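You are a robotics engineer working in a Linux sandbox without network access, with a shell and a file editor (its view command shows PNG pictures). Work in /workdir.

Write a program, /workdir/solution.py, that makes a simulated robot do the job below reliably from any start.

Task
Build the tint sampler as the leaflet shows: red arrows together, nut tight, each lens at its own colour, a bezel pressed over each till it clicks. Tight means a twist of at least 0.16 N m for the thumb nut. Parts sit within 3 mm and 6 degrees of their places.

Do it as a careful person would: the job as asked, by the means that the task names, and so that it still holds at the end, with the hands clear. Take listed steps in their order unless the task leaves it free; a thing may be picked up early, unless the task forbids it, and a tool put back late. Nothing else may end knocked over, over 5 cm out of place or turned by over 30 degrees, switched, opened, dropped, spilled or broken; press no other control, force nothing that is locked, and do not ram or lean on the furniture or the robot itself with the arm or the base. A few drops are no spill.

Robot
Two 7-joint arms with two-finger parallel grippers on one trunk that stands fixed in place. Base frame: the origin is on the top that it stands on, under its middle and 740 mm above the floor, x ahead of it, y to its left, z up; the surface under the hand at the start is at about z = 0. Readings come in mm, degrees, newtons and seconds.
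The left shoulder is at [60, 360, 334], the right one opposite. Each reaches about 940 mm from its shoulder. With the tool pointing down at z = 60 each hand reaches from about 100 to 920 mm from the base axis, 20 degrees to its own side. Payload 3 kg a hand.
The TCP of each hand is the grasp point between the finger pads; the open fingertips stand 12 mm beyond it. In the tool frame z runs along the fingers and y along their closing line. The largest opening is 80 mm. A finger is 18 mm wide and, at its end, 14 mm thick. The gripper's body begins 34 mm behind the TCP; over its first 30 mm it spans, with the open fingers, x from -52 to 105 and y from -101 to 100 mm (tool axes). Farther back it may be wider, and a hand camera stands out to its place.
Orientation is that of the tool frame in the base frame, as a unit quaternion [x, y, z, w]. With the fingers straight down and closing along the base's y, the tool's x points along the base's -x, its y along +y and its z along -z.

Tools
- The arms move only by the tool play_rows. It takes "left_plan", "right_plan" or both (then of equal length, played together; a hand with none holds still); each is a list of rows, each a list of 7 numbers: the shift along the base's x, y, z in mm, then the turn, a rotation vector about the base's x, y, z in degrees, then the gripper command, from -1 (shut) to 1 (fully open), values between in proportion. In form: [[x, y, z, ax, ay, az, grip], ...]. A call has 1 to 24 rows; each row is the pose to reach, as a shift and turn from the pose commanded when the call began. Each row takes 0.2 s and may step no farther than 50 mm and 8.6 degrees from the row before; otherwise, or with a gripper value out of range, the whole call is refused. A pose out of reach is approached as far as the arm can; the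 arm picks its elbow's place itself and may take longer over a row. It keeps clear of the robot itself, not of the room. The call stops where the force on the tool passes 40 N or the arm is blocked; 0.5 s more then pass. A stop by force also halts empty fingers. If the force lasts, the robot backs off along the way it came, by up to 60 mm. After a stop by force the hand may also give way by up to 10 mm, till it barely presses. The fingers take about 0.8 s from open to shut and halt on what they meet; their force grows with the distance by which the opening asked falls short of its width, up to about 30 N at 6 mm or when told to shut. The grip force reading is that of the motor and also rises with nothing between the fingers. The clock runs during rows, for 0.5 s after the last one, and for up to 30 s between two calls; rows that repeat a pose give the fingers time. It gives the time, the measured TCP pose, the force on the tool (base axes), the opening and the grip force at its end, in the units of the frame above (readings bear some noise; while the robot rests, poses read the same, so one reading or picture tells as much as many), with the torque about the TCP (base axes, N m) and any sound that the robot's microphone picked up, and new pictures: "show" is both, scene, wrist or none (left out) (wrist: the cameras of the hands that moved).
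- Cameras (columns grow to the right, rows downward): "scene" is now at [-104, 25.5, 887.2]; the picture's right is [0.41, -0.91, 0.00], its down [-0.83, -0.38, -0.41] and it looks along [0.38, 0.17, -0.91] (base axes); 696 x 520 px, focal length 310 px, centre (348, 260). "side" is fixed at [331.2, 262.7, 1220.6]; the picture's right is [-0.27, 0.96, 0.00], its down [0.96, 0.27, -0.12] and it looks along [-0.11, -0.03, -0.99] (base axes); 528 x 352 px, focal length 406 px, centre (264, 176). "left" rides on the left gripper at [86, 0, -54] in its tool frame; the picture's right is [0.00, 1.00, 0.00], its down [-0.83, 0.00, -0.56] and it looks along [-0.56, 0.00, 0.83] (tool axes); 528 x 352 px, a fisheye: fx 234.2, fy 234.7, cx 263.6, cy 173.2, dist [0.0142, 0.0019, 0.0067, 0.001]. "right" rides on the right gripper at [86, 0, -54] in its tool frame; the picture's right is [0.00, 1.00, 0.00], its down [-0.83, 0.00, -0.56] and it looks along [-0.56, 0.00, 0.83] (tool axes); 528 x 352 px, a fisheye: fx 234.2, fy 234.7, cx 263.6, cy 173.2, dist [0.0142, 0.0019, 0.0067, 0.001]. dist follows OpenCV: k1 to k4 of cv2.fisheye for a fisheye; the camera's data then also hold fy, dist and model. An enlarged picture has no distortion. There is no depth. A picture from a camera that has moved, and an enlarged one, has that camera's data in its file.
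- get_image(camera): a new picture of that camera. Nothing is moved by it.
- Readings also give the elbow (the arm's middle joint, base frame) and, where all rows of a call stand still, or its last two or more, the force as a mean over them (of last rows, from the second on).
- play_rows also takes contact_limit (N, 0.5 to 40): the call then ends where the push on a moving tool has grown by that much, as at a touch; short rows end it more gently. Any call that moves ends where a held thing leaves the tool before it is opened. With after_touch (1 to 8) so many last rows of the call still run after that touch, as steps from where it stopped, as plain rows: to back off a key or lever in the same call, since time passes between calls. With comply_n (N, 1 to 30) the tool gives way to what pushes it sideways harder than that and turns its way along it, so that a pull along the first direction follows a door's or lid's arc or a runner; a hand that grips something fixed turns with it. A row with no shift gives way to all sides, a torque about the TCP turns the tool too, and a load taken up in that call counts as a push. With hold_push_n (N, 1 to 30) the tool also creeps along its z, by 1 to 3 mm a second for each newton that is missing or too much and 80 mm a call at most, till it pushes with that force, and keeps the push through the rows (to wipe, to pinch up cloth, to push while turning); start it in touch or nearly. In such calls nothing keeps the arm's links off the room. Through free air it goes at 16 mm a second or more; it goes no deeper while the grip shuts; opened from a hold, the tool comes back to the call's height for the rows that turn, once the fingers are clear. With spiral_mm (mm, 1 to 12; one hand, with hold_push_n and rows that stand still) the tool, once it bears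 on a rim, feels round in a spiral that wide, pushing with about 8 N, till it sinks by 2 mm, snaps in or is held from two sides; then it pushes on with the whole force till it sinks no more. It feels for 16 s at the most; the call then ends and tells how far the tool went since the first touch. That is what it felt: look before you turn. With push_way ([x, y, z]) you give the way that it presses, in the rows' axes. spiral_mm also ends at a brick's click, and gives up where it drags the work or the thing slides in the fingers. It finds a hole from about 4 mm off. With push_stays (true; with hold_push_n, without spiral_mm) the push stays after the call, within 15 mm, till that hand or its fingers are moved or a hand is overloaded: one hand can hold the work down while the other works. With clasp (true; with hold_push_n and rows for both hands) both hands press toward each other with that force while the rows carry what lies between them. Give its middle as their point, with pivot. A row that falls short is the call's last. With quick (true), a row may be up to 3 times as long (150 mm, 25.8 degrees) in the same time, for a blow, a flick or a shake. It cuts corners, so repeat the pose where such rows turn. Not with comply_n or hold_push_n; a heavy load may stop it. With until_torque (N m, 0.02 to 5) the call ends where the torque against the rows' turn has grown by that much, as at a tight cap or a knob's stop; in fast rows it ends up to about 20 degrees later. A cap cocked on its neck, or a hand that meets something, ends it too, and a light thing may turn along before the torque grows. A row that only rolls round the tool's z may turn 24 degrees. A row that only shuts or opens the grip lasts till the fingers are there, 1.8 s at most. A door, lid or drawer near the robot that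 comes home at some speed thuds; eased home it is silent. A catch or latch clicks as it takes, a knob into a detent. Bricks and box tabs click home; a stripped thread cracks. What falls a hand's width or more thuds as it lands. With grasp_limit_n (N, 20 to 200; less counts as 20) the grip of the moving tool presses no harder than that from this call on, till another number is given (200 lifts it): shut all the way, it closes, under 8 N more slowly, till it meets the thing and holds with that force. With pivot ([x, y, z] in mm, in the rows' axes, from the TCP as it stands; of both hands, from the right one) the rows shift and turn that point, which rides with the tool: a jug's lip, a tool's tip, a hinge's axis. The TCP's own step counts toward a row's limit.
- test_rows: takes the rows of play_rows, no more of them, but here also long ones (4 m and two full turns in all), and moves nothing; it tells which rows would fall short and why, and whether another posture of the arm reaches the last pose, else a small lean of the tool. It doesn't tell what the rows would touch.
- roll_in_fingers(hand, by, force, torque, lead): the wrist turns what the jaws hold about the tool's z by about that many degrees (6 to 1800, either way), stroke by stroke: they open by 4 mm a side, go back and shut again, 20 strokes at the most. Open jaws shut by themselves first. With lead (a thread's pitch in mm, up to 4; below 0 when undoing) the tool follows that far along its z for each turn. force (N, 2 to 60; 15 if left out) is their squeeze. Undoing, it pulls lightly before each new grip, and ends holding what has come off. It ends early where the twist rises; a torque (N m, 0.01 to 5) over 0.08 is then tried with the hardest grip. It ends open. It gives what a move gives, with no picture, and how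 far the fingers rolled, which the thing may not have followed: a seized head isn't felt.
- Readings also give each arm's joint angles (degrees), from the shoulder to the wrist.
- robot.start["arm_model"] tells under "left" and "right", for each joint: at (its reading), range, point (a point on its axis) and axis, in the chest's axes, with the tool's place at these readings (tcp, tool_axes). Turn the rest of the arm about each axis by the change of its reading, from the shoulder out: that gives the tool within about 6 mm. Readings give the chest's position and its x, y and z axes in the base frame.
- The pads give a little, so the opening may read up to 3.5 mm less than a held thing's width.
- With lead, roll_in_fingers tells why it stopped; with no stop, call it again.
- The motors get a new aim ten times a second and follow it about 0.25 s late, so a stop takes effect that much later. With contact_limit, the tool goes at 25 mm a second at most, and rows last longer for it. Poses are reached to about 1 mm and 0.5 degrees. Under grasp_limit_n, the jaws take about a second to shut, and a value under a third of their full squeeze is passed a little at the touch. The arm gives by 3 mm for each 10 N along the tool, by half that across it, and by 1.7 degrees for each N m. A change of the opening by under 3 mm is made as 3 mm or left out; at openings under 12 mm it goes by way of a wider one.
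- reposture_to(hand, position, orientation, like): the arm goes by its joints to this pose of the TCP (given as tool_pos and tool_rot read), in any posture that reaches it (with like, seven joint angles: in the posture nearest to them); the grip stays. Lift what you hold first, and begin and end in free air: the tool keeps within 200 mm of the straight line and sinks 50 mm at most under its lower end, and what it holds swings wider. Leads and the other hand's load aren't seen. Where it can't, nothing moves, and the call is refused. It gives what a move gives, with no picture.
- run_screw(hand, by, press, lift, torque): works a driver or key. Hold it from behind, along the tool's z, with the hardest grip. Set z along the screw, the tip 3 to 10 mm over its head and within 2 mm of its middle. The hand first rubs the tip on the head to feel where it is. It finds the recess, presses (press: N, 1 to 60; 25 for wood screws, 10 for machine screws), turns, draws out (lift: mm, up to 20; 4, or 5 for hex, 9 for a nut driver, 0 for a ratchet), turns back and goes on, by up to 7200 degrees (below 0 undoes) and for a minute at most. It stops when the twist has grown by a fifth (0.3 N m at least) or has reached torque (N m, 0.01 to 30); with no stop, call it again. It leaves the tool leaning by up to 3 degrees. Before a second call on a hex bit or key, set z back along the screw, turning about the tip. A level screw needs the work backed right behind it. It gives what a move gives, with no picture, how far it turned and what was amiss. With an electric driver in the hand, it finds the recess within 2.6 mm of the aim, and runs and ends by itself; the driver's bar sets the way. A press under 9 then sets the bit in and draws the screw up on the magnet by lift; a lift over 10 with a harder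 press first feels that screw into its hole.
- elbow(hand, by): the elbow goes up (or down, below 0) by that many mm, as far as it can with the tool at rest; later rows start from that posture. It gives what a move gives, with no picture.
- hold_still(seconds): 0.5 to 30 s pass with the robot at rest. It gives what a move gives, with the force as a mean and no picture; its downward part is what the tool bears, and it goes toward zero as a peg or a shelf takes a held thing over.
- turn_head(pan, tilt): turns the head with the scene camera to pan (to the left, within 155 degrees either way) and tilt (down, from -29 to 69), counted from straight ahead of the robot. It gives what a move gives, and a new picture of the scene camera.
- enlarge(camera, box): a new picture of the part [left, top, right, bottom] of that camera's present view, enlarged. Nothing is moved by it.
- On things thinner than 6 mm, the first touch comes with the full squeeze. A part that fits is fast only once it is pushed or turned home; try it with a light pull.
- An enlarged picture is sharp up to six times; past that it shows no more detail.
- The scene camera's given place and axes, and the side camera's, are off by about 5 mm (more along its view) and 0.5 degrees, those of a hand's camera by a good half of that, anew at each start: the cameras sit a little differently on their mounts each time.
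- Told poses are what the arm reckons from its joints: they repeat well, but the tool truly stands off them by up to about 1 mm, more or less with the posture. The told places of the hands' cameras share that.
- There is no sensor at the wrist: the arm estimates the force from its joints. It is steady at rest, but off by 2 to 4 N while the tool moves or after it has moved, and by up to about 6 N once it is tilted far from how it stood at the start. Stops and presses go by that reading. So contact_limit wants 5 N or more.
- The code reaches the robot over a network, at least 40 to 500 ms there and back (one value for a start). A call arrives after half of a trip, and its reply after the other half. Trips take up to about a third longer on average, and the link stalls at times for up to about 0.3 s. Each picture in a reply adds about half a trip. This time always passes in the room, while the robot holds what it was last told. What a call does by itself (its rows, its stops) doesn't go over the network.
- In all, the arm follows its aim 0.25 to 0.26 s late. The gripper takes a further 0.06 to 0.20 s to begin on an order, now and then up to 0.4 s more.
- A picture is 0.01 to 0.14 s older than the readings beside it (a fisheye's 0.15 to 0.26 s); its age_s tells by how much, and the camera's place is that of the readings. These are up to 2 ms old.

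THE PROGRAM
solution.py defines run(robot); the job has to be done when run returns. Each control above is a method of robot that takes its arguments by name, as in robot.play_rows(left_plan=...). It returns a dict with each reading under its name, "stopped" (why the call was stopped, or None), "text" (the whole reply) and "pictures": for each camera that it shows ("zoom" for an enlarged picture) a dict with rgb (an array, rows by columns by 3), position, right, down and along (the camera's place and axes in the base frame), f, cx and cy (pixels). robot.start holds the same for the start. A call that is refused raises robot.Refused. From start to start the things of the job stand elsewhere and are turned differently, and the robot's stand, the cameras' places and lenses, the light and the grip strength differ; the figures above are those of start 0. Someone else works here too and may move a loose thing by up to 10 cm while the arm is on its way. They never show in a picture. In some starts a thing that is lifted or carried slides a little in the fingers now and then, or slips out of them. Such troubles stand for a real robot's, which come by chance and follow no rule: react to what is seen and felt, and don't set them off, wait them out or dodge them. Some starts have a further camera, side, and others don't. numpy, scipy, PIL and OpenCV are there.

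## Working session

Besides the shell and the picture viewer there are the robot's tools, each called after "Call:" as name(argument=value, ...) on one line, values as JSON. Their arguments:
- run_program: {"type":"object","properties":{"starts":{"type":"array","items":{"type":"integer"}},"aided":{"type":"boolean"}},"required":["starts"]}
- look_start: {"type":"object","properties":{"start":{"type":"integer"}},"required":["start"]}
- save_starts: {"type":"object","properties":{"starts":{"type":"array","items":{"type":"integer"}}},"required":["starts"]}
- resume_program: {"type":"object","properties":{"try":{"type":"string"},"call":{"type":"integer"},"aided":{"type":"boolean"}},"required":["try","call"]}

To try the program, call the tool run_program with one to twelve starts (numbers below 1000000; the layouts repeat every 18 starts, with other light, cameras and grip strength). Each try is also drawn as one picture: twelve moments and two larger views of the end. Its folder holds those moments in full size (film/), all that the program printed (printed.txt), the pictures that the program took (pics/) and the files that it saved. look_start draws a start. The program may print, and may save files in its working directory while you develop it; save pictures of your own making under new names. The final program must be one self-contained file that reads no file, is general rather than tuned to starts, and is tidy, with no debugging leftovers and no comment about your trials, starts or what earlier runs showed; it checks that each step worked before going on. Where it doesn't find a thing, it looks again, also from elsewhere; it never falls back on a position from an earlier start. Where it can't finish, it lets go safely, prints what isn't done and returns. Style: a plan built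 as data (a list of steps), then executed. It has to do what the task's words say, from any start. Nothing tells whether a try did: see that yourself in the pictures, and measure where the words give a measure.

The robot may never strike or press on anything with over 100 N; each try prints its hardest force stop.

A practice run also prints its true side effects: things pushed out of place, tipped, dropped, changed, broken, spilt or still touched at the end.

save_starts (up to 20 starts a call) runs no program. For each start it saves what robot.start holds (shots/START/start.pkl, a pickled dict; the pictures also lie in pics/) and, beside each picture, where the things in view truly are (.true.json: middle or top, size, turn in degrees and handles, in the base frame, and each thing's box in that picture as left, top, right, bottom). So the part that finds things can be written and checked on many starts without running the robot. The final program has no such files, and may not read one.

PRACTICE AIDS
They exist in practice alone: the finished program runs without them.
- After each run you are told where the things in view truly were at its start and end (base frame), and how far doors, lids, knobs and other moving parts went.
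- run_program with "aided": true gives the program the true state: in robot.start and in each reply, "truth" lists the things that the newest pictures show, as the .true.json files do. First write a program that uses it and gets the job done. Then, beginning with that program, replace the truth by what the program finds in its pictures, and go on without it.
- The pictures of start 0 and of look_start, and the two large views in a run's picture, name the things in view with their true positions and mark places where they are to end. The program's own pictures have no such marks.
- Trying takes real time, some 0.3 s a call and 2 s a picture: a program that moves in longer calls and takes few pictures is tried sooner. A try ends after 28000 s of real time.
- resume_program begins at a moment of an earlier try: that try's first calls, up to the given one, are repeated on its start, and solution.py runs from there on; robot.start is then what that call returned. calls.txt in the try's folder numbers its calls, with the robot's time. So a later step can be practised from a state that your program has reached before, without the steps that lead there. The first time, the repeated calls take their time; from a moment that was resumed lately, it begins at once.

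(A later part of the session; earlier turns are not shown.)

```bash
cd /workdir; ls; wc -l src/*; cat build.py; cat x8.py; cat x5.py
```

```text
__pycache__
bezels.json
build.py
dev.py
e1.py
e2.py
e3.py
e4.py
e5.py
e6.py
e7.py
e8.py
e9.py
ed.py
ends.py
lay.py
m1.pkl
m1.py
m10.py
m11.py
m12.py
m13.py
m2.py
m3.py
m4.py
m5.py
m52.pkl
m54.pkl
m6.py
m7.py
m8.py
m9.py
meas.py
mont.py
o0.txt
o1.txt
pics
runs
selfc.py
shots
solution.py
src
src_041
src_045
src_046
start0
t1.py
t10.py
t11.py
t12.py
t13.py
t14.py
t15.py
t16.py
t17.py
t18.py
t19.py
t2.py
t20.py
t21.py
t22.py
t23.py
t24.py
t25.py
t26.py
t27.py
t28.py
t29.py
t3.py
t30.py
t31.py
t32.py
t33.py
t34.py
t35.py
t36.py
t37.py
t38.py
t39.py
t4.py
t40.py
t41.py
t42.py
t43.py
t44.py
t45.py
t46.py
t47.py
t48.py
t49.py
t5.py
t50.py
t51.py
t52.py
t53.py
t54.py
t55.py
t6.py
t7.py
t8.py
t9.py
tr.sh
v
x1.py
x2.py
x3.py
x4.py
x5.py
x6.py
x7.py
x8.py
xcommon.py
xl.py
xres.py
   101 src/a_head.py
   181 src/b_view.py
   112 src/c_parts.py
   241 src/d_find.py
   103 src/e_arm.py
   214 src/f_hand.py
   200 src/g_room.py
   195 src/h_stock.py
   265 src/i_handle.py
   328 src/j_job.py
    55 src/z_debug.py
  1995 total
import glob,sys
files=sorted(glob.glob('/workdir/src/[a-y]_*.py'))
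text=''.join(open(f).read().rstrip('\n')+'\n\n\n' for f in files).rstrip('\n')+'\n'
if 'final' not in sys.argv: text+=open('/workdir/src/z_debug.py').read()
for extra in sys.argv[1:]:
    if extra.endswith('.py'): text+=open(extra).read()
open('/workdir/solution.py','w').write(text); compile(text,'solution.py','exec'); print(len(text.splitlines()),'lines')


# ---- practice: lens pictures either side up
_wrap(Handler,'let_go',before=lambda s,h: h.load and _log('  letgo',h.load.name,'tcp',h.pose.p.round(1),'lean',h.lean,'tilt %.0f'%(h.pose@h.hold).tilt,'F',h.reading('wrist_force')))
FLIP=Pose(LENS_EDGE*UP,turn([180,0,0]))
def flip(job,thing):
    H=job.handler; st=H.shifting(thing,thing.pose@FLIP); H.pick(thing,st); st.hand.hold=st.hand.hold@FLIP; H.lay_down(st.hand)
def shot(job,thing,tag,keep=False):
    H=job.handler; st=H.shifting(thing,thing.pose); H.pick(thing,st); h=st.hand; P=h.pose@h.hold
    name=_keep(h.look(envelope(P,22,6)),tag); _pk.dump((P.p,P.R,thing.colour,h.lean),open('p'+name[1:]+'.pkl','wb'))
    if keep:
        h.lower(h.aim.shifted((thing.pose.p[2]+0.3-P.p[2])*UP)); H.let_go(h)
def run(robot):
    job=Job(robot); job.attempt(PLAN[0]); job.attempt(Step('survey',lambda j:None)); st=job.stock
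    for thing in st.lenses.values():
        job.attempt(Step('up',shot,(thing,'up',True))); job.attempt(Step('flip',flip,(thing,))); job.attempt(Step('down',shot,(thing,'down',True)))
    job.attempt(PLAN[-1])
TRIES=4


# ---- fault injection: drop the load now and then
_rng = np.random.default_rng(int(abs(1000 * time_seed)) if (time_seed := 0) else None)
def _drop_tp(h, q, *s, o=Hand.take_posture):
    job = _S['job']; end = h.chain.forward(q[None])[2][0]
    if h.load and not s and h.load.kind != 'wheel' and _S.get('drops', 0) < 9 and apart(end, job.stock.foot.pose.p) < 100 and end[2] < 100 and _rng.random() < 0.3:
        _S['drops'] = _S.get('drops', 0) + 1
        a = h.posture; shares = np.linspace(0.1, 1, 40); P = h.chain.forward(a + shares[:, None] * (q - a))[2]
        near = np.flatnonzero(apart(P, job.stock.foot.pose.p) < (135 if _rng.random() < 0.65 else 900))
        o(h, a + shares[_rng.choice(near)] * (q - a))
        _log('  DROP', h.load.name, h.pose.p.round(), 'from sampler %.0f' % apart(h.pose.p, job.stock.foot.pose.p))
        h.grip(h.width + 14); h.link('hold_still', seconds=1.0); h.grip(SHUT)
        raise Setback('dropped on purpose')
    o(h, q, *s)
Hand.take_posture = _drop_tp
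```

```bash
cd /workdir; cat src/a_head.py src/b_view.py src/c_parts.py
```

```text
"""Builds the tint sampler: wheel on the foot, thumb nut tight, eight lenses, eight bezels.

Lengths are in mm and angles in degrees, in the base frame unless a name says otherwise.
"""
import re
from collections import namedtuple
from contextlib import suppress
from itertools import islice

import cv2
import numpy as np
from scipy.ndimage import distance_transform_edt, gaussian_filter1d, map_coordinates, maximum_filter
from scipy.optimize import linear_sum_assignment
from scipy.spatial.transform import Rotation

# ---------------------------------------------------------------- poses

UP = np.array([0.0, 0.0, 1.0])


def turn(vector):
    """The rotation matrix of a rotation vector."""
    return Rotation.from_rotvec(np.array(vector, float), degrees=True).as_matrix()


def turn_of(matrix):
    return Rotation.from_matrix(matrix).as_rotvec(degrees=True)


def heading(degrees):
    """Level unit vectors at these angles from the x axis."""
    a = np.radians(degrees)
    return np.stack([np.cos(a), np.sin(a), np.zeros_like(a)], -1)


def bearing(vector):
    return np.degrees(np.arctan2(vector[..., 1], vector[..., 0]))


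def wrap(degrees):
    return (degrees + 180.0) % 360.0 - 180.0


def apart(a, b=(0.0, 0.0)):
    """The level distance between points."""
    return np.linalg.norm(np.asarray(a)[..., :2] - np.asarray(b)[..., :2], axis=-1)


class Pose:
    """A frame: its origin p and its axes as the columns of R."""

    def __init__(self, p, R=np.eye(3)):
        self.p, self.R = np.array(p, float), np.array(R, float)

    def __matmul__(self, other):
        return Pose(self(other.p), self.R @ other.R)

    def __call__(self, points):
        return np.asarray(points, float) @ self.R.T + self.p

    def inverse(self):
        return Pose(-self.p @ self.R, self.R.T)

    def shifted(self, by):
        return Pose(self.p + by, self.R)

    def turned(self, by, about=None):
        about = self.p if about is None else about
        return Pose(about + turn(by) @ (self.p - about), turn(by) @ self.R)

    @property
    def yaw(self):
        return float(bearing(self.R[:, 0]))

    @property
    def tilt(self):
        return float(np.degrees(np.arccos(np.clip(self.R[2, 2], -1, 1))))


def level(p, yaw=0.0):
    return Pose(p, turn(yaw * UP))


def tool_axes(yaws, lean=0.0):
    """The tool with its fingers down and its camera looking along a heading; it leans toward the camera."""
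    return turn(np.multiply.outer(yaws, UP)) @ turn([0, -lean, 0]) @ np.diag([-1.0, 1.0, -1.0])


def unit(vectors):
    return vectors / (np.linalg.norm(vectors, axis=-1, keepdims=True) + 1e-12)


def dot(a, b):
    return (a * b).sum(-1, keepdims=True)


def grid(*axes):
    """Every combination of the values, one to a row."""
    return np.stack(np.meshgrid(*axes, indexing="ij"), -1).reshape(-1, len(axes)).astype(float)


# ---------------------------------------------------------------- pictures

Outline = namedtuple("Outline", "points tangents")
Fit = namedtuple("Fit", "pose support")


def circle(x, y, z, radius, step=2.0):
    angles = np.linspace(0, 360, int(np.clip(2 * np.pi * radius / step, 24, 180)), endpoint=False)
    return Outline([x, y, z] + radius * heading(angles), heading(angles + 90))


def line(start, end, count=20):
    return Outline(np.linspace(start, end, count), np.tile(unit(np.subtract(end, start)), (count, 1)))


def joined(outlines):
    return Outline(*(np.vstack(arrays) for arrays in zip(*outlines)))


def in_sight(outline, eye, tubes):
    """The part of an outline that tubes along z (x, y, inner and outer radius, foot, top) don't hide."""
    points = outline.points
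    rays, seen = unit(eye - points), np.ones(len(points), bool)
    across = rays[:, :2]
    for x, y, inner, outer, *ends in tubes:
        start = points[:, :2] - [x, y]
        enter, leave = np.sort([(z - points[:, 2]) / (rays[:, 2] + 1e-9) for z in ends], 0)
        enter = np.maximum(enter, 0.35)
        nearest = np.clip(-(start * across).sum(1) / ((across ** 2).sum(1) + 1e-9), enter, leave)
        radii = [np.linalg.norm(start + across * way[:, None], axis=1) for way in (enter, leave, nearest)]
        seen &= (leave < enter) | (np.max(radii, 0) < inner) | (np.min(radii, 0) > outer)
    return Outline(points[seen], outline.tangents[seen])


def thin_edges(rgb, blur):
    """Edges one pixel wide, as complex numbers of doubled angle whose size nears 1 on a clear edge."""
    smooth = cv2.GaussianBlur(rgb, (0, 0), blur)
    slope = (cv2.Sobel(smooth, cv2.CV_32F, 1, 0) + 1j * cv2.Sobel(smooth, cv2.CV_32F, 0, 1)) * blur / 8
    doubled = (slope ** 2).sum(2)
    gradient = 100 * np.sqrt(doubled)
    ridge = cv2.Canny(gradient.real.astype(np.int16), gradient.imag.astype(np.int16), 50, 70, L2gradient=True) > 0
    return ridge * doubled / (np.abs(doubled) + (0.04 * (smooth.mean(2) + 16)) ** 2)


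def widened(edges, width):
    """Thin edges spread out to this many pixels."""
    real, imaginary = (cv2.GaussianBlur(part.astype(np.float32), (0, 0), width) for part in (edges.real, edges.imag))
    field = (real + 1j * imaginary) * width * np.sqrt(2 * np.pi)
    return field / np.maximum(1, np.abs(field))


def told_camera(picture):
    axes = np.column_stack([picture["right"], picture["down"], picture["along"]])
    return Pose(picture["position"], Rotation.from_matrix(axes).as_matrix())


class View:
    """A picture with its camera, and a mask of the pixels that are worth looking at."""

    def __init__(self, picture, camera):
        self.rgb = np.asarray(picture["rgb"], np.float32)
        self.camera = camera
        self.focal = np.array([picture["f"], picture.get("fy", picture["f"])])
        self.centre = np.array([picture["cx"], picture["cy"]])
        self.fisheye = picture.get("dist")
        self.size = np.array(self.rgb.shape[1::-1])
        self.open = np.ones(self.rgb.shape[:2], np.uint8)
        if self.fisheye is not None:
            rows, columns = np.indices(self.open.shape)
            self.open[np.hypot(columns - self.centre[0], rows - self.centre[1]) > 1.08 * self.focal[0]] = 0

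    def project(self, points):
        local = (np.asarray(points, float) - self.camera.p) @ self.camera.R
        if self.fisheye is None:
            return local[..., :2] / np.maximum(local[..., 2:], 1.0) * self.focal + self.centre
        off = np.linalg.norm(local[..., :2], axis=-1, keepdims=True) + 1e-9
        angle = np.arctan2(off, local[..., 2:])
        bent = angle * np.polyval([*self.fisheye[::-1], 1.0], angle ** 2)
        return local[..., :2] / off * bent * self.focal + self.centre

    def scale(self, points):
        """Pixels for each mm at these points."""
        return self.focal[0] / np.linalg.norm(np.asarray(points) - self.camera.p, axis=-1)

    def hide(self, points):
        """Masks the convex body with these corners."""
        hull = cv2.convexHull(np.clip(self.project(points), -8000, 8000).astype(np.int32))
        cv2.fillConvexPoly(self.open, hull, 0)

    def shows(self, pixels):
        inside = ((pixels > 3) & (pixels < self.size - 3)).all(-1)
        at = np.clip(pixels, 0, self.size - 1).astype(int)
        return inside & (self.open[at[..., 1], at[..., 0]] > 0)

    def sample(self, pixels):
        at = [pixels[..., 1] - 0.5, pixels[..., 0] - 0.5]
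        return np.stack([map_coordinates(self.rgb[..., k], at, order=1, mode="nearest") for k in range(3)], -1)

    def colours(self, points):
        """The colours at those of the points that are in the picture."""
        pixels = self.project(points)
        return self.sample(pixels[self.shows(pixels)])

    def trace(self, outline, pose):
        """An outline in the picture: its pixels and their normals."""
        pixels = self.project(pose(outline.points))
        along = unit(self.project(pose(outline.points + 0.1 * outline.tangents)) - pixels)
        return pixels, along[:, ::-1] * [1, -1]

    def edges(self, pixels, normals, reach):
        """The clearest edge within reach (pixels) across each point: its pixel and its contrast."""
        steps = np.arange(-np.ceil(reach.max()) - 3, np.ceil(reach.max()) + 3.1, 0.5)
        across = pixels[:, None] + steps[:, None] * normals[:, None]
        along = normals[:, None, ::-1] * [1, -1]
        profiles = np.mean([self.sample(across + k * along) for k in (-2.4, -1.2, 0, 1.2, 2.4)], 0)
        slope = np.linalg.norm(gaussian_filter1d(profiles, 2.0, axis=1, order=1, mode="nearest"), axis=2)
        before, here, after = slope[:, :-2], slope[:, 1:-1], slope[:, 2:]
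        off = steps[1:-1] / reach[:, None]
        merit = here * (here >= before) * (here > after) * (np.abs(off) <= 1) * (1 - 0.6 * off ** 2)
        rows, best = np.arange(len(pixels)), merit.argmax(1)
        before, here, after = before[rows, best], here[rows, best], after[rows, best]
        shift = steps[1:-1][best] + 0.25 * (before - after) / np.minimum(before - 2 * here + after, -1e-9)
        found = merit[rows, best] > 0
        return pixels + (shift * found)[:, None] * normals, found * here / (profiles[rows, best + 1].mean(1) + 16)

    def refine(self, outline, guess, spread, change):
        """Moves a pose, from a first change of the guess, till its outline lies on the picture's edges."""
        def moved(change):
            return guess @ Pose(change[:3], turn(change[3:]))

        stiffness = np.diag(1 / np.square(spread))
        for reach in (0.8, 0.6, 0.4):
            pixels, normals = self.trace(outline, moved(change))
            width = np.maximum(reach * self.scale(moved(change)(outline.points)), 1.5)
            seen = self.shows(pixels + normals * width[:, None]) & self.shows(pixels - normals * width[:, None])
            if seen.sum() < 20:
                return Fit(guess, 0.0)
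            points, normals, width = outline.points[seen], normals[seen], width[seen]
            edges, contrast = self.edges(pixels[seen], normals, width)
            trust = np.clip((contrast - 0.006) / 0.02, 0, 1)

            def misses(change):
                return ((self.project(moved(change)(points)) - edges) * normals).sum(1)

            slopes = np.column_stack([(misses(change + 0.01 * e) - misses(change)) / 0.01 for e in np.eye(6)])
            for _ in range(4):
                miss = misses(change)
                weight = 0.25 * trust / (1 + (miss / (0.5 * width)) ** 2) ** 2
                change = change - np.linalg.solve(slopes.T @ (slopes * weight[:, None]) + stiffness,
                                                  slopes.T @ (miss * weight) + stiffness @ change)
        return Fit(moved(change), float(np.mean((trust > 0.2) & (np.abs(misses(change)) < 0.6 * width))))

    def locate(self, shape, guess, spread):
        """Fits a shape to the picture; the support is the share of its visible outline that lies on edges.

        spread holds the expected errors of the guess: three shifts and three turns in its own axes.
        """
        outline = in_sight(shape.outline, guess.inverse()(self.camera.p), shape.tubes)
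        pixels, normals = self.trace(outline, guess)
        seen = np.flatnonzero(self.shows(pixels))
        if len(seen) < 20:
            return Fit(guess, 0.0)
        seen = seen[::1 + len(seen) // 200]
        facing = (normals[seen, 0] - 1j * normals[seen, 1]) ** 2
        scale = np.median(self.scale(guess(outline.points[seen])))
        edges = thin_edges(self.rgb, np.clip(0.35 * scale, 1.0, 1.8)) * self.open
        lever = np.repeat([1.0, np.degrees(1 / shape.radius)], 3)
        random = np.random.default_rng(0)
        changes = random.normal(size=(2400, 6)) * spread
        for tolerance in (1.2, 0.6, 0.3):
            turns = guess.R @ turn(changes[:, 3:])
            pixels = self.project(outline.points[seen] @ turns.transpose(0, 2, 1) + guess(changes[:, None, :3]))
            at = np.clip(pixels, 0, self.size - 1).astype(int)
            field = widened(edges, max(0.8, tolerance * scale))
            scores = (field[at[..., 1], at[..., 0]] * facing).real.mean(1) - 0.004 * ((changes / spread) ** 2).sum(1)
            best = changes[np.argsort(-scores)[:40]]
            jitter = np.minimum(0.5 * np.asarray(spread), 0.6 * tolerance * lever)
            changes = np.repeat(best, 20, 0) + random.normal(size=(800, 6)) * jitter
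        return max((self.refine(outline, guess, spread, change) for change in best[:12:4]), key=lambda fit: fit.support)


# ---------------------------------------------------------------- the parts
# Each part's frame stands in the middle of its underside; the x axis points at the red arrow.

FOOT_RADIUS, FOOT_TOP, STUD_TOP, PITCH = 125.7, 22.0, 58.0, 1.25
WHEEL_RADIUS, PLATE, WINDOW, RIM_TOP, HUB_RADIUS, HUB_TOP = 112.8, 4.0, 17.57, 7.5, 16.5, 24.0
RIM_RADIUS = 22.9
NUT_RADIUS, NUT_HEIGHT, WAIST, COLLAR, BORE = 14.9, 15.0, 6.2, 8.0, 4.3
LENS_RADIUS, LENS_EDGE, CHAMFER, PEG_TOP = 20.0, 4.5, 1.2, 20.0
BEZEL_RADIUS, BEZEL_HOLE, BEZEL_WALL, BEZEL_TOP, SKIRT, LIP = 26.5, 17.4, 8.25, 9.0, 23.9, 5.7
POCKET_ANGLES = 22.5 + 45.0 * np.arange(8)
POCKETS = 80.0 * heading(POCKET_ANGLES) + PLATE * UP
DOTS = 32.0 * heading(POCKET_ANGLES) + PLATE * UP

LEAFLET_DEPTH, LEAFLET_WIDTH, LEAFLET_HEIGHT = 151.0, 422.0, 264.0

# The lenses' own colours, in the leaflet's order, and the share of the ground that shows through each.
TINTS = {"yellow": (77, 63, 0), "orange": (95, 30, 0), "brown": (79, 52, 33), "grey": (58, 58, 58),
         "pink": (82, 29, 49), "purple": (49, 15, 86), "blue": (6, 31, 95), "green": (18, 93, 33)}
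CLEARNESS = np.array([0.36 * (colour in ("brown", "grey")) for colour in TINTS])

SMALL = ("nut", "lens", "bezel")

# The room that each kind takes up, as posts round its axis: radius and top.
BULK = {
    "foot": [(FOOT_RADIUS, FOOT_TOP), (10.0, STUD_TOP)],
    "wheel": [(WHEEL_RADIUS, RIM_TOP), (HUB_RADIUS, HUB_TOP)],
    "nut": [(NUT_RADIUS, NUT_HEIGHT)],
    "lens": [(LENS_RADIUS, LENS_EDGE + 1.5)],
    "bezel": [(BEZEL_RADIUS, BEZEL_TOP)],
    "peg": [(34.0, 8.0), (10.0, PEG_TOP)],
}

Shape = namedtuple("Shape", "outline tubes radius height")


def wheel_shape(covered=(), nut=False):
    """The wheel, with bezels on the covered pockets."""
    edges = [circle(*dot, 7.68) for dot in DOTS] + [circle(0, 0, z, WHEEL_RADIUS, 4.0) for z in (0.0, PLATE)]
    tubes = [(0, 0, -1, HUB_RADIUS, PLATE, HUB_TOP + NUT_HEIGHT * nut), (0, 0, 104, WHEEL_RADIUS, 0.0, PLATE)]
    for index, (x, y, _) in enumerate(POCKETS):
        if index in covered:
            tubes.append((x, y, -1, BEZEL_RADIUS, PLATE, PLATE + BEZEL_WALL))
            edges += [circle(x, y, PLATE + BEZEL_WALL, BEZEL_RADIUS), circle(x, y, PLATE + BEZEL_TOP, BEZEL_HOLE)]
        else:
            tubes += [(x, y, WINDOW, RIM_RADIUS, 0.0, PLATE), (x, y, 20.5, RIM_RADIUS, PLATE, RIM_TOP)]
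            edges += [circle(x, y, z, WINDOW) for z in (0.0, PLATE)] + [circle(x, y, RIM_TOP, RIM_RADIUS, 3.0)]
    return Shape(joined(edges), tubes, WHEEL_RADIUS, PLATE)


def round_shape(corners, tubes, step=1.0):
    """A turned part, from the radius and height of each edge and its tubes (inner and outer radius, foot, top)."""
    edges = [circle(0, 0, z, radius, step) for radius, z in corners]
    return Shape(joined(edges), [(0, 0, *tube) for tube in tubes], *max(corners))


SHAPES = {
    "foot": round_shape([(FOOT_RADIUS, 0), (FOOT_RADIUS, FOOT_TOP)], [(-1, FOOT_RADIUS, 0, FOOT_TOP)], 4.0),
    "wheel": wheel_shape(),
    "nut": round_shape([(BORE, 0), (COLLAR, 0), (NUT_RADIUS, WAIST), (NUT_RADIUS, NUT_HEIGHT), (BORE, NUT_HEIGHT)],
                       [(BORE, COLLAR, 0, WAIST), (BORE, NUT_RADIUS, WAIST, NUT_HEIGHT)]),
    "lens": round_shape([(LENS_RADIUS, 0), (LENS_RADIUS, LENS_EDGE)], [(-1, LENS_RADIUS, 0, LENS_EDGE)]),
    "bezel": round_shape([(SKIRT, 0), (BEZEL_RADIUS, 0), (BEZEL_RADIUS, BEZEL_WALL), (BEZEL_HOLE, BEZEL_TOP), (BEZEL_HOLE, LIP)],
                         [(SKIRT, BEZEL_RADIUS, 0, LIP), (BEZEL_HOLE, BEZEL_RADIUS, LIP, BEZEL_WALL)]),
}


def middle(shape, pose):
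    return pose(shape.height / 2 * UP)


def overturned(shape, pose):
    return pose @ Pose(shape.height * UP, turn([180, 0, 0]))


def underside(shape, pose):
    """The height of a part's lowest point."""
    return pose(shape.outline.points)[:, 2].min()


def visible(shape, pose, view):
    return in_sight(shape.outline, pose.inverse()(view.camera.p), shape.tubes)


def leaflet_border(margin):
    """Points round the sloping leaflet, this far outside its edge; its frame lies in the middle of its lower edge."""
    slope = np.array([LEAFLET_DEPTH, 0.0, LEAFLET_HEIGHT])
    low, high, side = -margin * unit(slope), slope + margin * unit(slope), np.array([0, LEAFLET_WIDTH / 2 + margin, 0])
    corners = [low - side, low + side, high + side, high - side]
    return np.vstack([np.linspace(corners[k - 1], corners[k], 12) for k in range(4)])


def envelope(pose, radius, height):
    """Points round the foot and the top of a cylinder."""
    ring = radius * heading(np.arange(0, 360, 30))
    return pose(np.vstack([ring, ring + height * UP]))


class Thing:
    """A part of the sampler, or a peg of the lens tray. Its pose is None till it has been seen."""

    def __init__(self, kind, colour=None, pose=None):
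        self.kind, self.colour, self.pose = kind, colour, pose
        self.name = f"{colour} {kind}" if colour else kind
        self.seat = None  # its pose in the wheel's frame, once it is fitted
        self.rough = False  # seen by the head's camera alone

    @property
    def posts(self):
        hulls = [(radius, envelope(self.pose, radius, top)) for radius, top in BULK[self.kind]]
        return [(*hull.mean(0)[:2], radius, hull[:, 2].max()) for radius, hull in hulls]
```

```bash
cd /workdir; cat src/d_find.py src/e_arm.py
```

```text
# ---------------------------------------------------------------- finding things

def flat(*heights):
    return [level(height * UP) for height in heights]


def resting(kind, floors, tilts):
    """The poses over x = y = 0 in which a part lies on these floors with these tilts, to every side."""
    shape, poses = SHAPES[kind], []
    for floor, tilt in grid(floors, tilts):
        for yaw in range(0, 360, 30 if tilt % 180 else 360):
            pose = level([0, 0, 0], yaw).turned(tilt * heading(yaw + 90))
            poses.append(pose.shifted(floor * UP - [*middle(shape, pose)[:2], underside(shape, pose)]))
    return poses


def slant(pose):
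    """How far a part is from lying level, either side up."""
    return min(pose.tilt, 180 - pose.tilt)


def matches(view, shape, lies, centre, reach):
    """Where a shape matches the edges within reach of a point: Fits, the best first.

    lies are the poses, at x = y = 0, in which it may lie. The search runs in the picture as it would look from above.
    """
    tops = [middle(shape, lie)[2] + shape.height / 2 for lie in lies]
    centre, eye = np.array([*centre[:2], np.mean(tops)]), view.camera.p
    step = min(3.0, shape.radius / 20)
    half = int((reach + 1.4 * shape.radius) / step)
    offsets = step * np.arange(-half, half + 1)
    pixels = view.project(centre + grid(offsets, offsets, [0])).reshape(len(offsets), -1, 2)
    zoom = step * view.scale(centre)
    smooth = cv2.GaussianBlur(view.rgb, (0, 0), 0.35 * zoom)
    from_above = cv2.remap(smooth, (pixels - 0.5).astype(np.float32), None, cv2.INTER_LINEAR)
    field = widened(thin_edges(from_above, max(1.0, 0.7 / zoom)) * view.shows(pixels), 1.2)

    def flattened(points):
        return (eye + (points - eye) * (centre[2] - eye[2]) / (points[:, 2:] - eye[2]) - centre)[:, :2] / step

    found = []
    for lie, top in zip(lies, tops):
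        growth = (centre[2] - eye[2]) / (top - eye[2])
        pose = lie.shifted((eye + (centre - eye) / growth) * [1, 1, 0])
        outline = visible(shape, pose, view)
        points = flattened(pose(outline.points))
        along = unit(flattened(pose(outline.points + 0.1 * outline.tangents)) - points)
        size = int(np.abs(points).max()) + 1
        pattern = np.zeros((2 * size + 1, 2 * size + 1), complex)
        np.add.at(pattern, tuple(np.round(points).astype(int).T + size), (along[:, 0] - 1j * along[:, 1]) ** 2)
        scores = sum(cv2.filter2D(part(field).astype(np.float32), -1, part(pattern), borderType=cv2.BORDER_CONSTANT)
                     for part in (np.real, np.imag)) / len(points)
        for row, column in np.argwhere((scores == maximum_filter(scores, 15)) & (scores > 0.3)):
            shift = np.array([offsets[row], offsets[column], 0.0])
            if np.abs(shift).max() <= reach:
                found.append(Fit(pose.shifted(shift / growth), float(scores[row, column])))
    return sorted(found, key=lambda fit: -fit.support)


def find_leaflet(view):
    """The leaflet is the sloping sheet that is whiter than all that lies round it."""
    white = cv2.GaussianBlur(view.rgb.min(2), (0, 0), 1.5) / np.percentile(view.rgb.min(2), 95)

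    def whiteness(points):
        at = np.clip(view.project(points), 0, view.size - 1).astype(int)
        return white[at[..., 1], at[..., 0]]

    best = np.array([500.0, 0.0, 0.0])
    for reach, step in (([250, 650, 30], [14, 14, 5]), ([15, 15, 5], [3, 3, 1])):
        tries = best + grid(*(np.arange(-r, r + 1, s) for r, s in zip(reach, step)))
        axes, places = turn(tries[:, 2:] * UP).transpose(0, 2, 1), tries[:, None] * [1, 1, 0]
        inside, outside = (whiteness(leaflet_border(margin) @ axes + places) for margin in (-9, 9))
        scores = np.clip(inside - outside, -0.4, 0.4).mean(1)
        best = tries[scores.argmax()]
    return Fit(level(best * [1, 1, 0], best[2]), float(scores.max() / 0.4))


def redness(colours):
    return (colours[..., 0] - colours[..., 1:].max(-1)) / (colours.sum(-1) + 30)


def ring_colour(view, pose, radii, height):
    """The median colour on rings round a part's axis; NaN if they are out of sight."""
    colours = view.colours(pose(np.vstack([circle(0, 0, height, radius).points for radius in radii])))
    return np.median(colours, 0) if len(colours) else np.full(3, np.nan)


def credible(view, kind, pose):
    """The nut is red but for the collar on its underside. Other parts, seen edge-on, could be any straight edges."""
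    facing = unit(view.camera.p - pose.p) @ pose.R[:, 2]
    if kind != "nut":
        return abs(facing) > 0.42
    rings = joined(circle(0, 0, NUT_HEIGHT - 2, radius) for radius in (7.0, 9.5, 12.0))
    red = redness(view.colours(pose(rings.points))) > 0.16
    return red.sum() > (0.88 if facing > 0.3 else 0.5) * len(red)


def facing_arrow(view, kind, pose):
    """The pose of the foot or the wheel, turned so that its x axis points at the red arrow; None if none shows."""
    radius, height, step = (118.0, FOOT_TOP, 0.25) if kind == "foot" else (103.5, PLATE, 45.0)
    angles = np.arange(0.0, 360.0, step)
    patch = grid([radius - 2.5, radius, radius + 2.5], np.arange(-3.0, 3.1), [height])
    pixels = view.project(pose(patch @ turn(angles[:, None] * UP).transpose(0, 2, 1)))
    red = (redness(view.sample(pixels)) * view.shows(pixels)).mean(1)
    return pose.turned(angles[red.argmax()] * UP) if red.max() > np.median(red) + 0.07 else None


def unlikeness(colours):
    """How far colours are from the tints, whatever their brightness."""
    return np.nan_to_num(((unit(colours) - unit(np.array(list(TINTS.values())))) ** 2).sum(-1))


def tint_misfits(view, lens):
    """How badly the lens at a pose suits each tint, allowing for the ground that is seen beside it."""
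    rings = np.multiply.outer([LENS_RADIUS - 4, LENS_RADIUS + 4], heading(np.arange(0, 360, 10))) + LENS_EDGE * UP
    pixels = view.project(lens(rings))
    inside, ground = view.sample(pixels[:, view.shows(pixels).all(0)])
    return dict(zip(TINTS, unlikeness(np.median(inside - CLEARNESS[:, None, None] * ground, 1))))


def read_dots(view, wheel):
    """For each colour, the number of the pocket that has its dot."""
    eye, colours = wheel.inverse()(view.camera.p), []
    for centre in DOTS:
        seen = view.colours(wheel(in_sight(circle(*centre, 6.0), eye, SHAPES["wheel"].tubes).points))
        colours.append(np.median(seen, 0) if len(seen) else np.full(3, np.nan))
    if np.isnan(colours).any(1).sum() > 1:
        return None
    return dict(zip(TINTS, linear_sum_assignment(unlikeness(np.array(colours)[:, None]).T)[1]))


def lens_at_pocket(view, pocket):
    """How a lens lies at a pocket, flat in it or with one side on the rim; None if neither suits the view."""
    shape = SHAPES["lens"]
    seated = view.locate(shape, pocket.shifted(0.4 * UP), np.array([0.35, 0.35, 0.4, 0.2, 0.2, 0.01]))
    perches = [pocket.shifted(3.6 * heading(way) + 2.1 * UP).turned(8.5 * heading(way - 90)) for way in range(0, 360, 45)]
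    perched = max((view.locate(shape, perch, np.array([1, 1, 0.3, 2, 2, 0.01])) for perch in perches),
                  key=lambda fit: fit.support)
    best = perched if perched.support > seated.support + 0.045 and perched.pose.tilt > 4 else seated
    return best.pose if best.support > 0.62 else None


def shows_chamfer(view, lens):
    """Only the flat underside of a lens is chamfered. Seen from close by, that makes a second edge along the rim."""
    depths = np.arange(0.0, 7.0, 0.1)
    arc = heading(bearing(lens.inverse()(view.camera.p)) + np.arange(-55, 55, 0.5))
    shades = view.sample(view.project(lens(np.multiply.outer(LENS_RADIUS - depths, arc) + LENS_EDGE * UP))).sum(-1)
    slopes = np.median(gaussian_filter1d(shades, 2.5, axis=0, order=1), 1)
    face = slopes[depths > 2.05]
    edge = np.interp(CHAMFER, depths, slopes) - np.median(face[:15])
    return abs(edge) > 4.0 * (face - gaussian_filter1d(face, 8)).std()


# How each kind is looked for from afar: the ways that it lies at first, the further tilts that it may have after
# a fall, and the least support that counts. A kind may be mistaken for one after it, but not the other way round.
FROM_AFAR = {
    "foot": (flat(0), [], 0.5),
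    "wheel": ([level([0, 0, 0], yaw) for yaw in range(0, 45, 5)], [], 0.45),
    "nut": (flat(0), [90, 180], 0.5),
    "bezel": (resting("bezel", [0], [0, 25]), [45, 65, 90, 135, 160, 180], 0.58),
    "lens": (flat(0) + resting("lens", [-13], [40]), [20, 65], 0.52),
}
Sighting = namedtuple("Sighting", "kind pose support rough misfits", defaults=(False, {}))


def sightings(view, kind, centre, reach, rough=False, fallen=True):
    """All that looks like a thing of this kind within reach of a point, and lies about as high as that.

    The red of an arrow or of the nut leaves no doubt, and adds to the support.
    """
    shape, (lies, tilts, least) = SHAPES[kind], FROM_AFAR[kind]
    height = max(centre[2], PEG_TOP * (kind == "lens"))
    lies = [lie.shifted(height * UP) for lie in lies] + resting(kind, [centre[2]], tilts * fallen)
    fits = [Fit(pose, support - 0.002 * slant(pose) * (kind != "nut"))
            for pose, support in matches(view, shape, lies, centre, reach)]
    found, seen = [], []
    for pose, support in sorted(fits, key=lambda fit: -fit.support):
        if support < least or any(apart(pose.p, other) < 0.6 * shape.radius for other in seen) \
                or not credible(view, kind, pose):
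            continue
        seen.append(pose.p)
        if kind in ("foot", "wheel"):
            pose = facing_arrow(view, kind, view.locate(shape, pose, np.array([3, 3, 0.5, 0.05, 0.05, 3])).pose)
        if pose:
            support += 0.2 * (kind in ("foot", "wheel", "nut"))
            misfits = tint_misfits(view, pose) if kind == "lens" else {}
            found.append(Sighting(kind, level([*middle(shape, pose)[:2], height], pose.yaw), support, rough, misfits))
    return found


def explained_by(found, other):
    """Whether the sighting of a small part shows only what another sighting shows."""
    distance = apart(found.pose.p, other.pose.p)
    if other.kind in SMALL:
        return found.kind in SMALL and distance < 40
    return found.kind in SMALL and distance < SHAPES[other.kind].radius and found.pose.p[2] < FOOT_TOP


def ways_to_lie(thing):
    """The ways that a thing may lie, in groups from the likeliest on, each with the spread of its guesses."""
    kind, yaw = thing.kind, thing.pose.yaw
    if kind == "foot":
        yield [level([0, 0, 0], yaw)], [2, 2, 0.7, 0.1, 0.1, 0.01]
    elif kind == "wheel":
        yield [level(z * UP, yaw + off) for z, off in grid([0, FOOT_TOP], [-4, 0, 4])], [2, 2, 1, 0.1, 0.1, 2]
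    else:
        heights, floors = np.arange(0, 60 if kind == "nut" else 40, 4), [0, 13, 26]
        yield flat(*heights), [1.5, 1.5, 2, 0.1, 0.1, 0.1]
        yield flat(*heights), [2, 2, 3, 5, 5, 0.1]
        yield resting(kind, floors, [17, 35, 55, 75]), [2.5, 2.5, 4, 6, 6, 0.1]
        if kind != "lens":
            yield resting(kind, heights, [180]), [2, 2, 3, 5, 5, 0.1]
            yield resting(kind, floors, [90, 115, 140, 160]), [2.5, 2.5, 4, 6, 6, 0.1]


def pinpoint(view, thing, reach, may_lie):
    """Exactly how a thing lies, from a close view of the place where it is expected; None if it isn't there."""
    shape, best = SHAPES[thing.kind], Fit(None, 0.55)
    for lies, spread in ways_to_lie(thing):
        found = (guess for guess, _ in matches(view, shape, lies, thing.pose.p, reach) if may_lie(view, thing, guess))
        for guess in islice(found, 3):
            fit = view.locate(shape, guess, np.array(spread))
            if fit.support > best.support + 0.02 and may_lie(view, thing, fit.pose):
                best = fit
        if best.support > 0.9:
            break
    if best.pose and thing.kind in ("foot", "wheel"):
        return facing_arrow(view, thing.kind, best.pose) or best.pose
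    return best.pose


def bare_places(view, mat):
    """Places where the table shows nothing but the mat's colour, and how far that holds round each."""
    step, xs, ys = 10.0, np.arange(0.0, 700.0, 10.0), np.arange(-800.0, 800.0, 10.0)
    places = grid(xs, ys, [0])
    pixels = view.project(places)
    bare = (np.linalg.norm(unit(view.sample(pixels)) - unit(mat), axis=1) < 0.15) & view.shows(pixels)
    room = step * distance_transform_edt(np.pad(bare.reshape(len(xs), -1), 1))[1:-1, 1:-1]
    return places, room.ravel()


# ---------------------------------------------------------------- the arms

TIP = 11.5  # from the grasp point to the fingertips
FULL_OPENING = 80.0
HOVER = 90.0  # the height of the grasp point from which a hand goes straight down
ROW_SHIFT, ROW_TURN, ROW_ROLL, ROWS = 40.0, 8.0, 23.0, 24
STRETCHED, FOLDED = 35.0, 172.0  # the elbow's readings at which the arm is nearly straight and nearly shut


def hover(lean):
    """A tool that leans back needs more room under it."""
    return HOVER - 0.8 * min(lean, 0)


def spin(axis, degrees):
    """Rotation matrices about one axis by each of the angles."""
    cross = np.cross(np.eye(3), axis)
    a = np.radians(degrees)[:, None, None]
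    return np.eye(3) + np.sin(a) * cross + (1 - np.cos(a)) * (cross @ cross)


def angle_between(a, b):
    return np.arccos(np.clip(unit(a) @ unit(b), -1, 1))


class Chain:
    """An arm's kinematics, for many postures at once.

    The wrist sits to one side of the tool's axis. Its swing round that axis, which is 0 with the wrist
    between the tool and the shoulder, picks one of the postures that reach a pose.
    """

    def __init__(self, model, chest):
        self.zero, self.range = np.array(model["at"]), np.array(model["range"])
        self.range[3] = STRETCHED, FOLDED
        self.points = chest(model["point"])
        self.axes = unit(np.array(model["axis"]) @ chest.R.T)
        self.tool = chest @ Pose(model["tcp"], Rotation.from_matrix(np.transpose(model["tool_axes"])).as_matrix())
        self.shoulder, _, upper_end, elbow, wrist = self.points[:5]
        down = self.tool.R[:, 2]
        self.drop = (self.tool.p - wrist) @ down
        aside = self.tool.p - wrist - self.drop * down
        self.offset = np.linalg.norm(aside)
        self.bones = np.linalg.norm([elbow - self.shoulder, wrist - elbow], axis=1)
        hinge = np.cross(upper_end - self.shoulder, elbow - upper_end)
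        senses = np.array([UP, hinge, upper_end - self.shoulder, hinge, wrist - elbow, np.cross(aside, down), down])
        self.directions = np.vstack([self.axes * np.sign(dot(self.axes, senses)), self.tool.R[:, 0]])
        self.bends = angle_between(self.directions[2], elbow - self.shoulder), \
            angle_between(self.directions[4], wrist - elbow)

    def forward(self, postures):
        """The joints' points and directions, and the tool's place and axes."""
        R, p = np.tile(np.eye(3), (len(postures), 1, 1)), np.zeros((len(postures), 3))
        points, directions = [], []
        for point, axis, direction, change in zip(self.points, self.axes, self.directions, (postures - self.zero).T):
            points.append(R @ point + p)
            directions.append(R @ direction)
            R = R @ spin(axis, change)
            p = points[-1] - R @ point
        return np.stack(points, 1), np.stack(directions, 1), R @ self.tool.p + p, R @ self.tool.R

    def solve(self, places, yaws, swings=0.0, flips=1.0, lean=0.0):
        """The postures that point the tool down, or at a lean, at these places; NaN where there is none.

        A flip of -1 gives the same place of the elbow with the shoulder turned the other way round.
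        """
        places, yaws, swings = np.broadcast_arrays(np.atleast_2d(places), np.c_[yaws], np.c_[swings])
        tool = tool_axes(yaws[:, 0], lean)
        down = tool[:, :, 2]
        flange = places - self.drop * down - self.shoulder
        across = (heading(bearing(flange) + swings[:, 0] + 90)[:, None] @ tool_axes(yaws[:, 0]) @ tool.transpose(0, 2, 1))[:, 0]
        span = flange - self.offset * np.cross(down, across)
        length, along = np.linalg.norm(span, axis=1, keepdims=True), unit(span)
        upper, lower = self.bones
        with np.errstate(invalid="ignore", divide="ignore"):
            rise = np.arccos((upper ** 2 + length ** 2 - lower ** 2) / (2 * upper * length)) + self.bends[0]
            fall = np.arccos((lower ** 2 + length ** 2 - upper ** 2) / (2 * lower * length)) + self.bends[1]
            side = unit(across - dot(across, along) * along)
            out = dot(along, across) / np.tan(fall) / dot(side, across)
            top = np.cross(along, side)
            elbow = out * side + np.sqrt(1 - out ** 2) * top * np.sign(top[:, 2:])
        upper_arm, hinge = np.cos(rise) * along + np.sin(rise) * elbow, np.cross(elbow, along)
        pitch = unit(np.cross(UP, upper_arm))
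        wanted = [pitch * np.sign(dot(pitch, hinge)) * np.c_[flips], upper_arm, hinge,
                  np.cos(fall) * along - np.sin(fall) * elbow, across, down, tool[:, :, 0]]
        R, changes = np.tile(np.eye(3), (len(places), 1, 1)), []
        for axis, direction, want in zip(self.axes, self.directions[1:], wanted):
            have = R @ direction
            changes.append(np.degrees(np.arctan2(dot(R @ axis, np.cross(have, want)), dot(have, want)))[:, 0])
            R = R @ spin(axis, changes[-1])
        middle = self.range.mean(1)
        return middle + wrap(self.zero + np.transpose(changes) - middle)

    def slack(self, postures):
        """How far the tightest joint is from its end; joints that turn far in a short move count for less.

        With the elbow out to one side, the forearm meets the shoulder before the elbow is shut.
        """
        above, below = postures - self.range[:, 0], self.range[:, 1] - postures
        below[:, 3] = 2 * (below[:, 3] - 7.5 * np.sin(np.radians(postures[:, 2])) ** 4)
        return np.nan_to_num(np.minimum(above, below) / [5, 2, 5, 1, 2, 1, 2], nan=-90.0).min(1)
```

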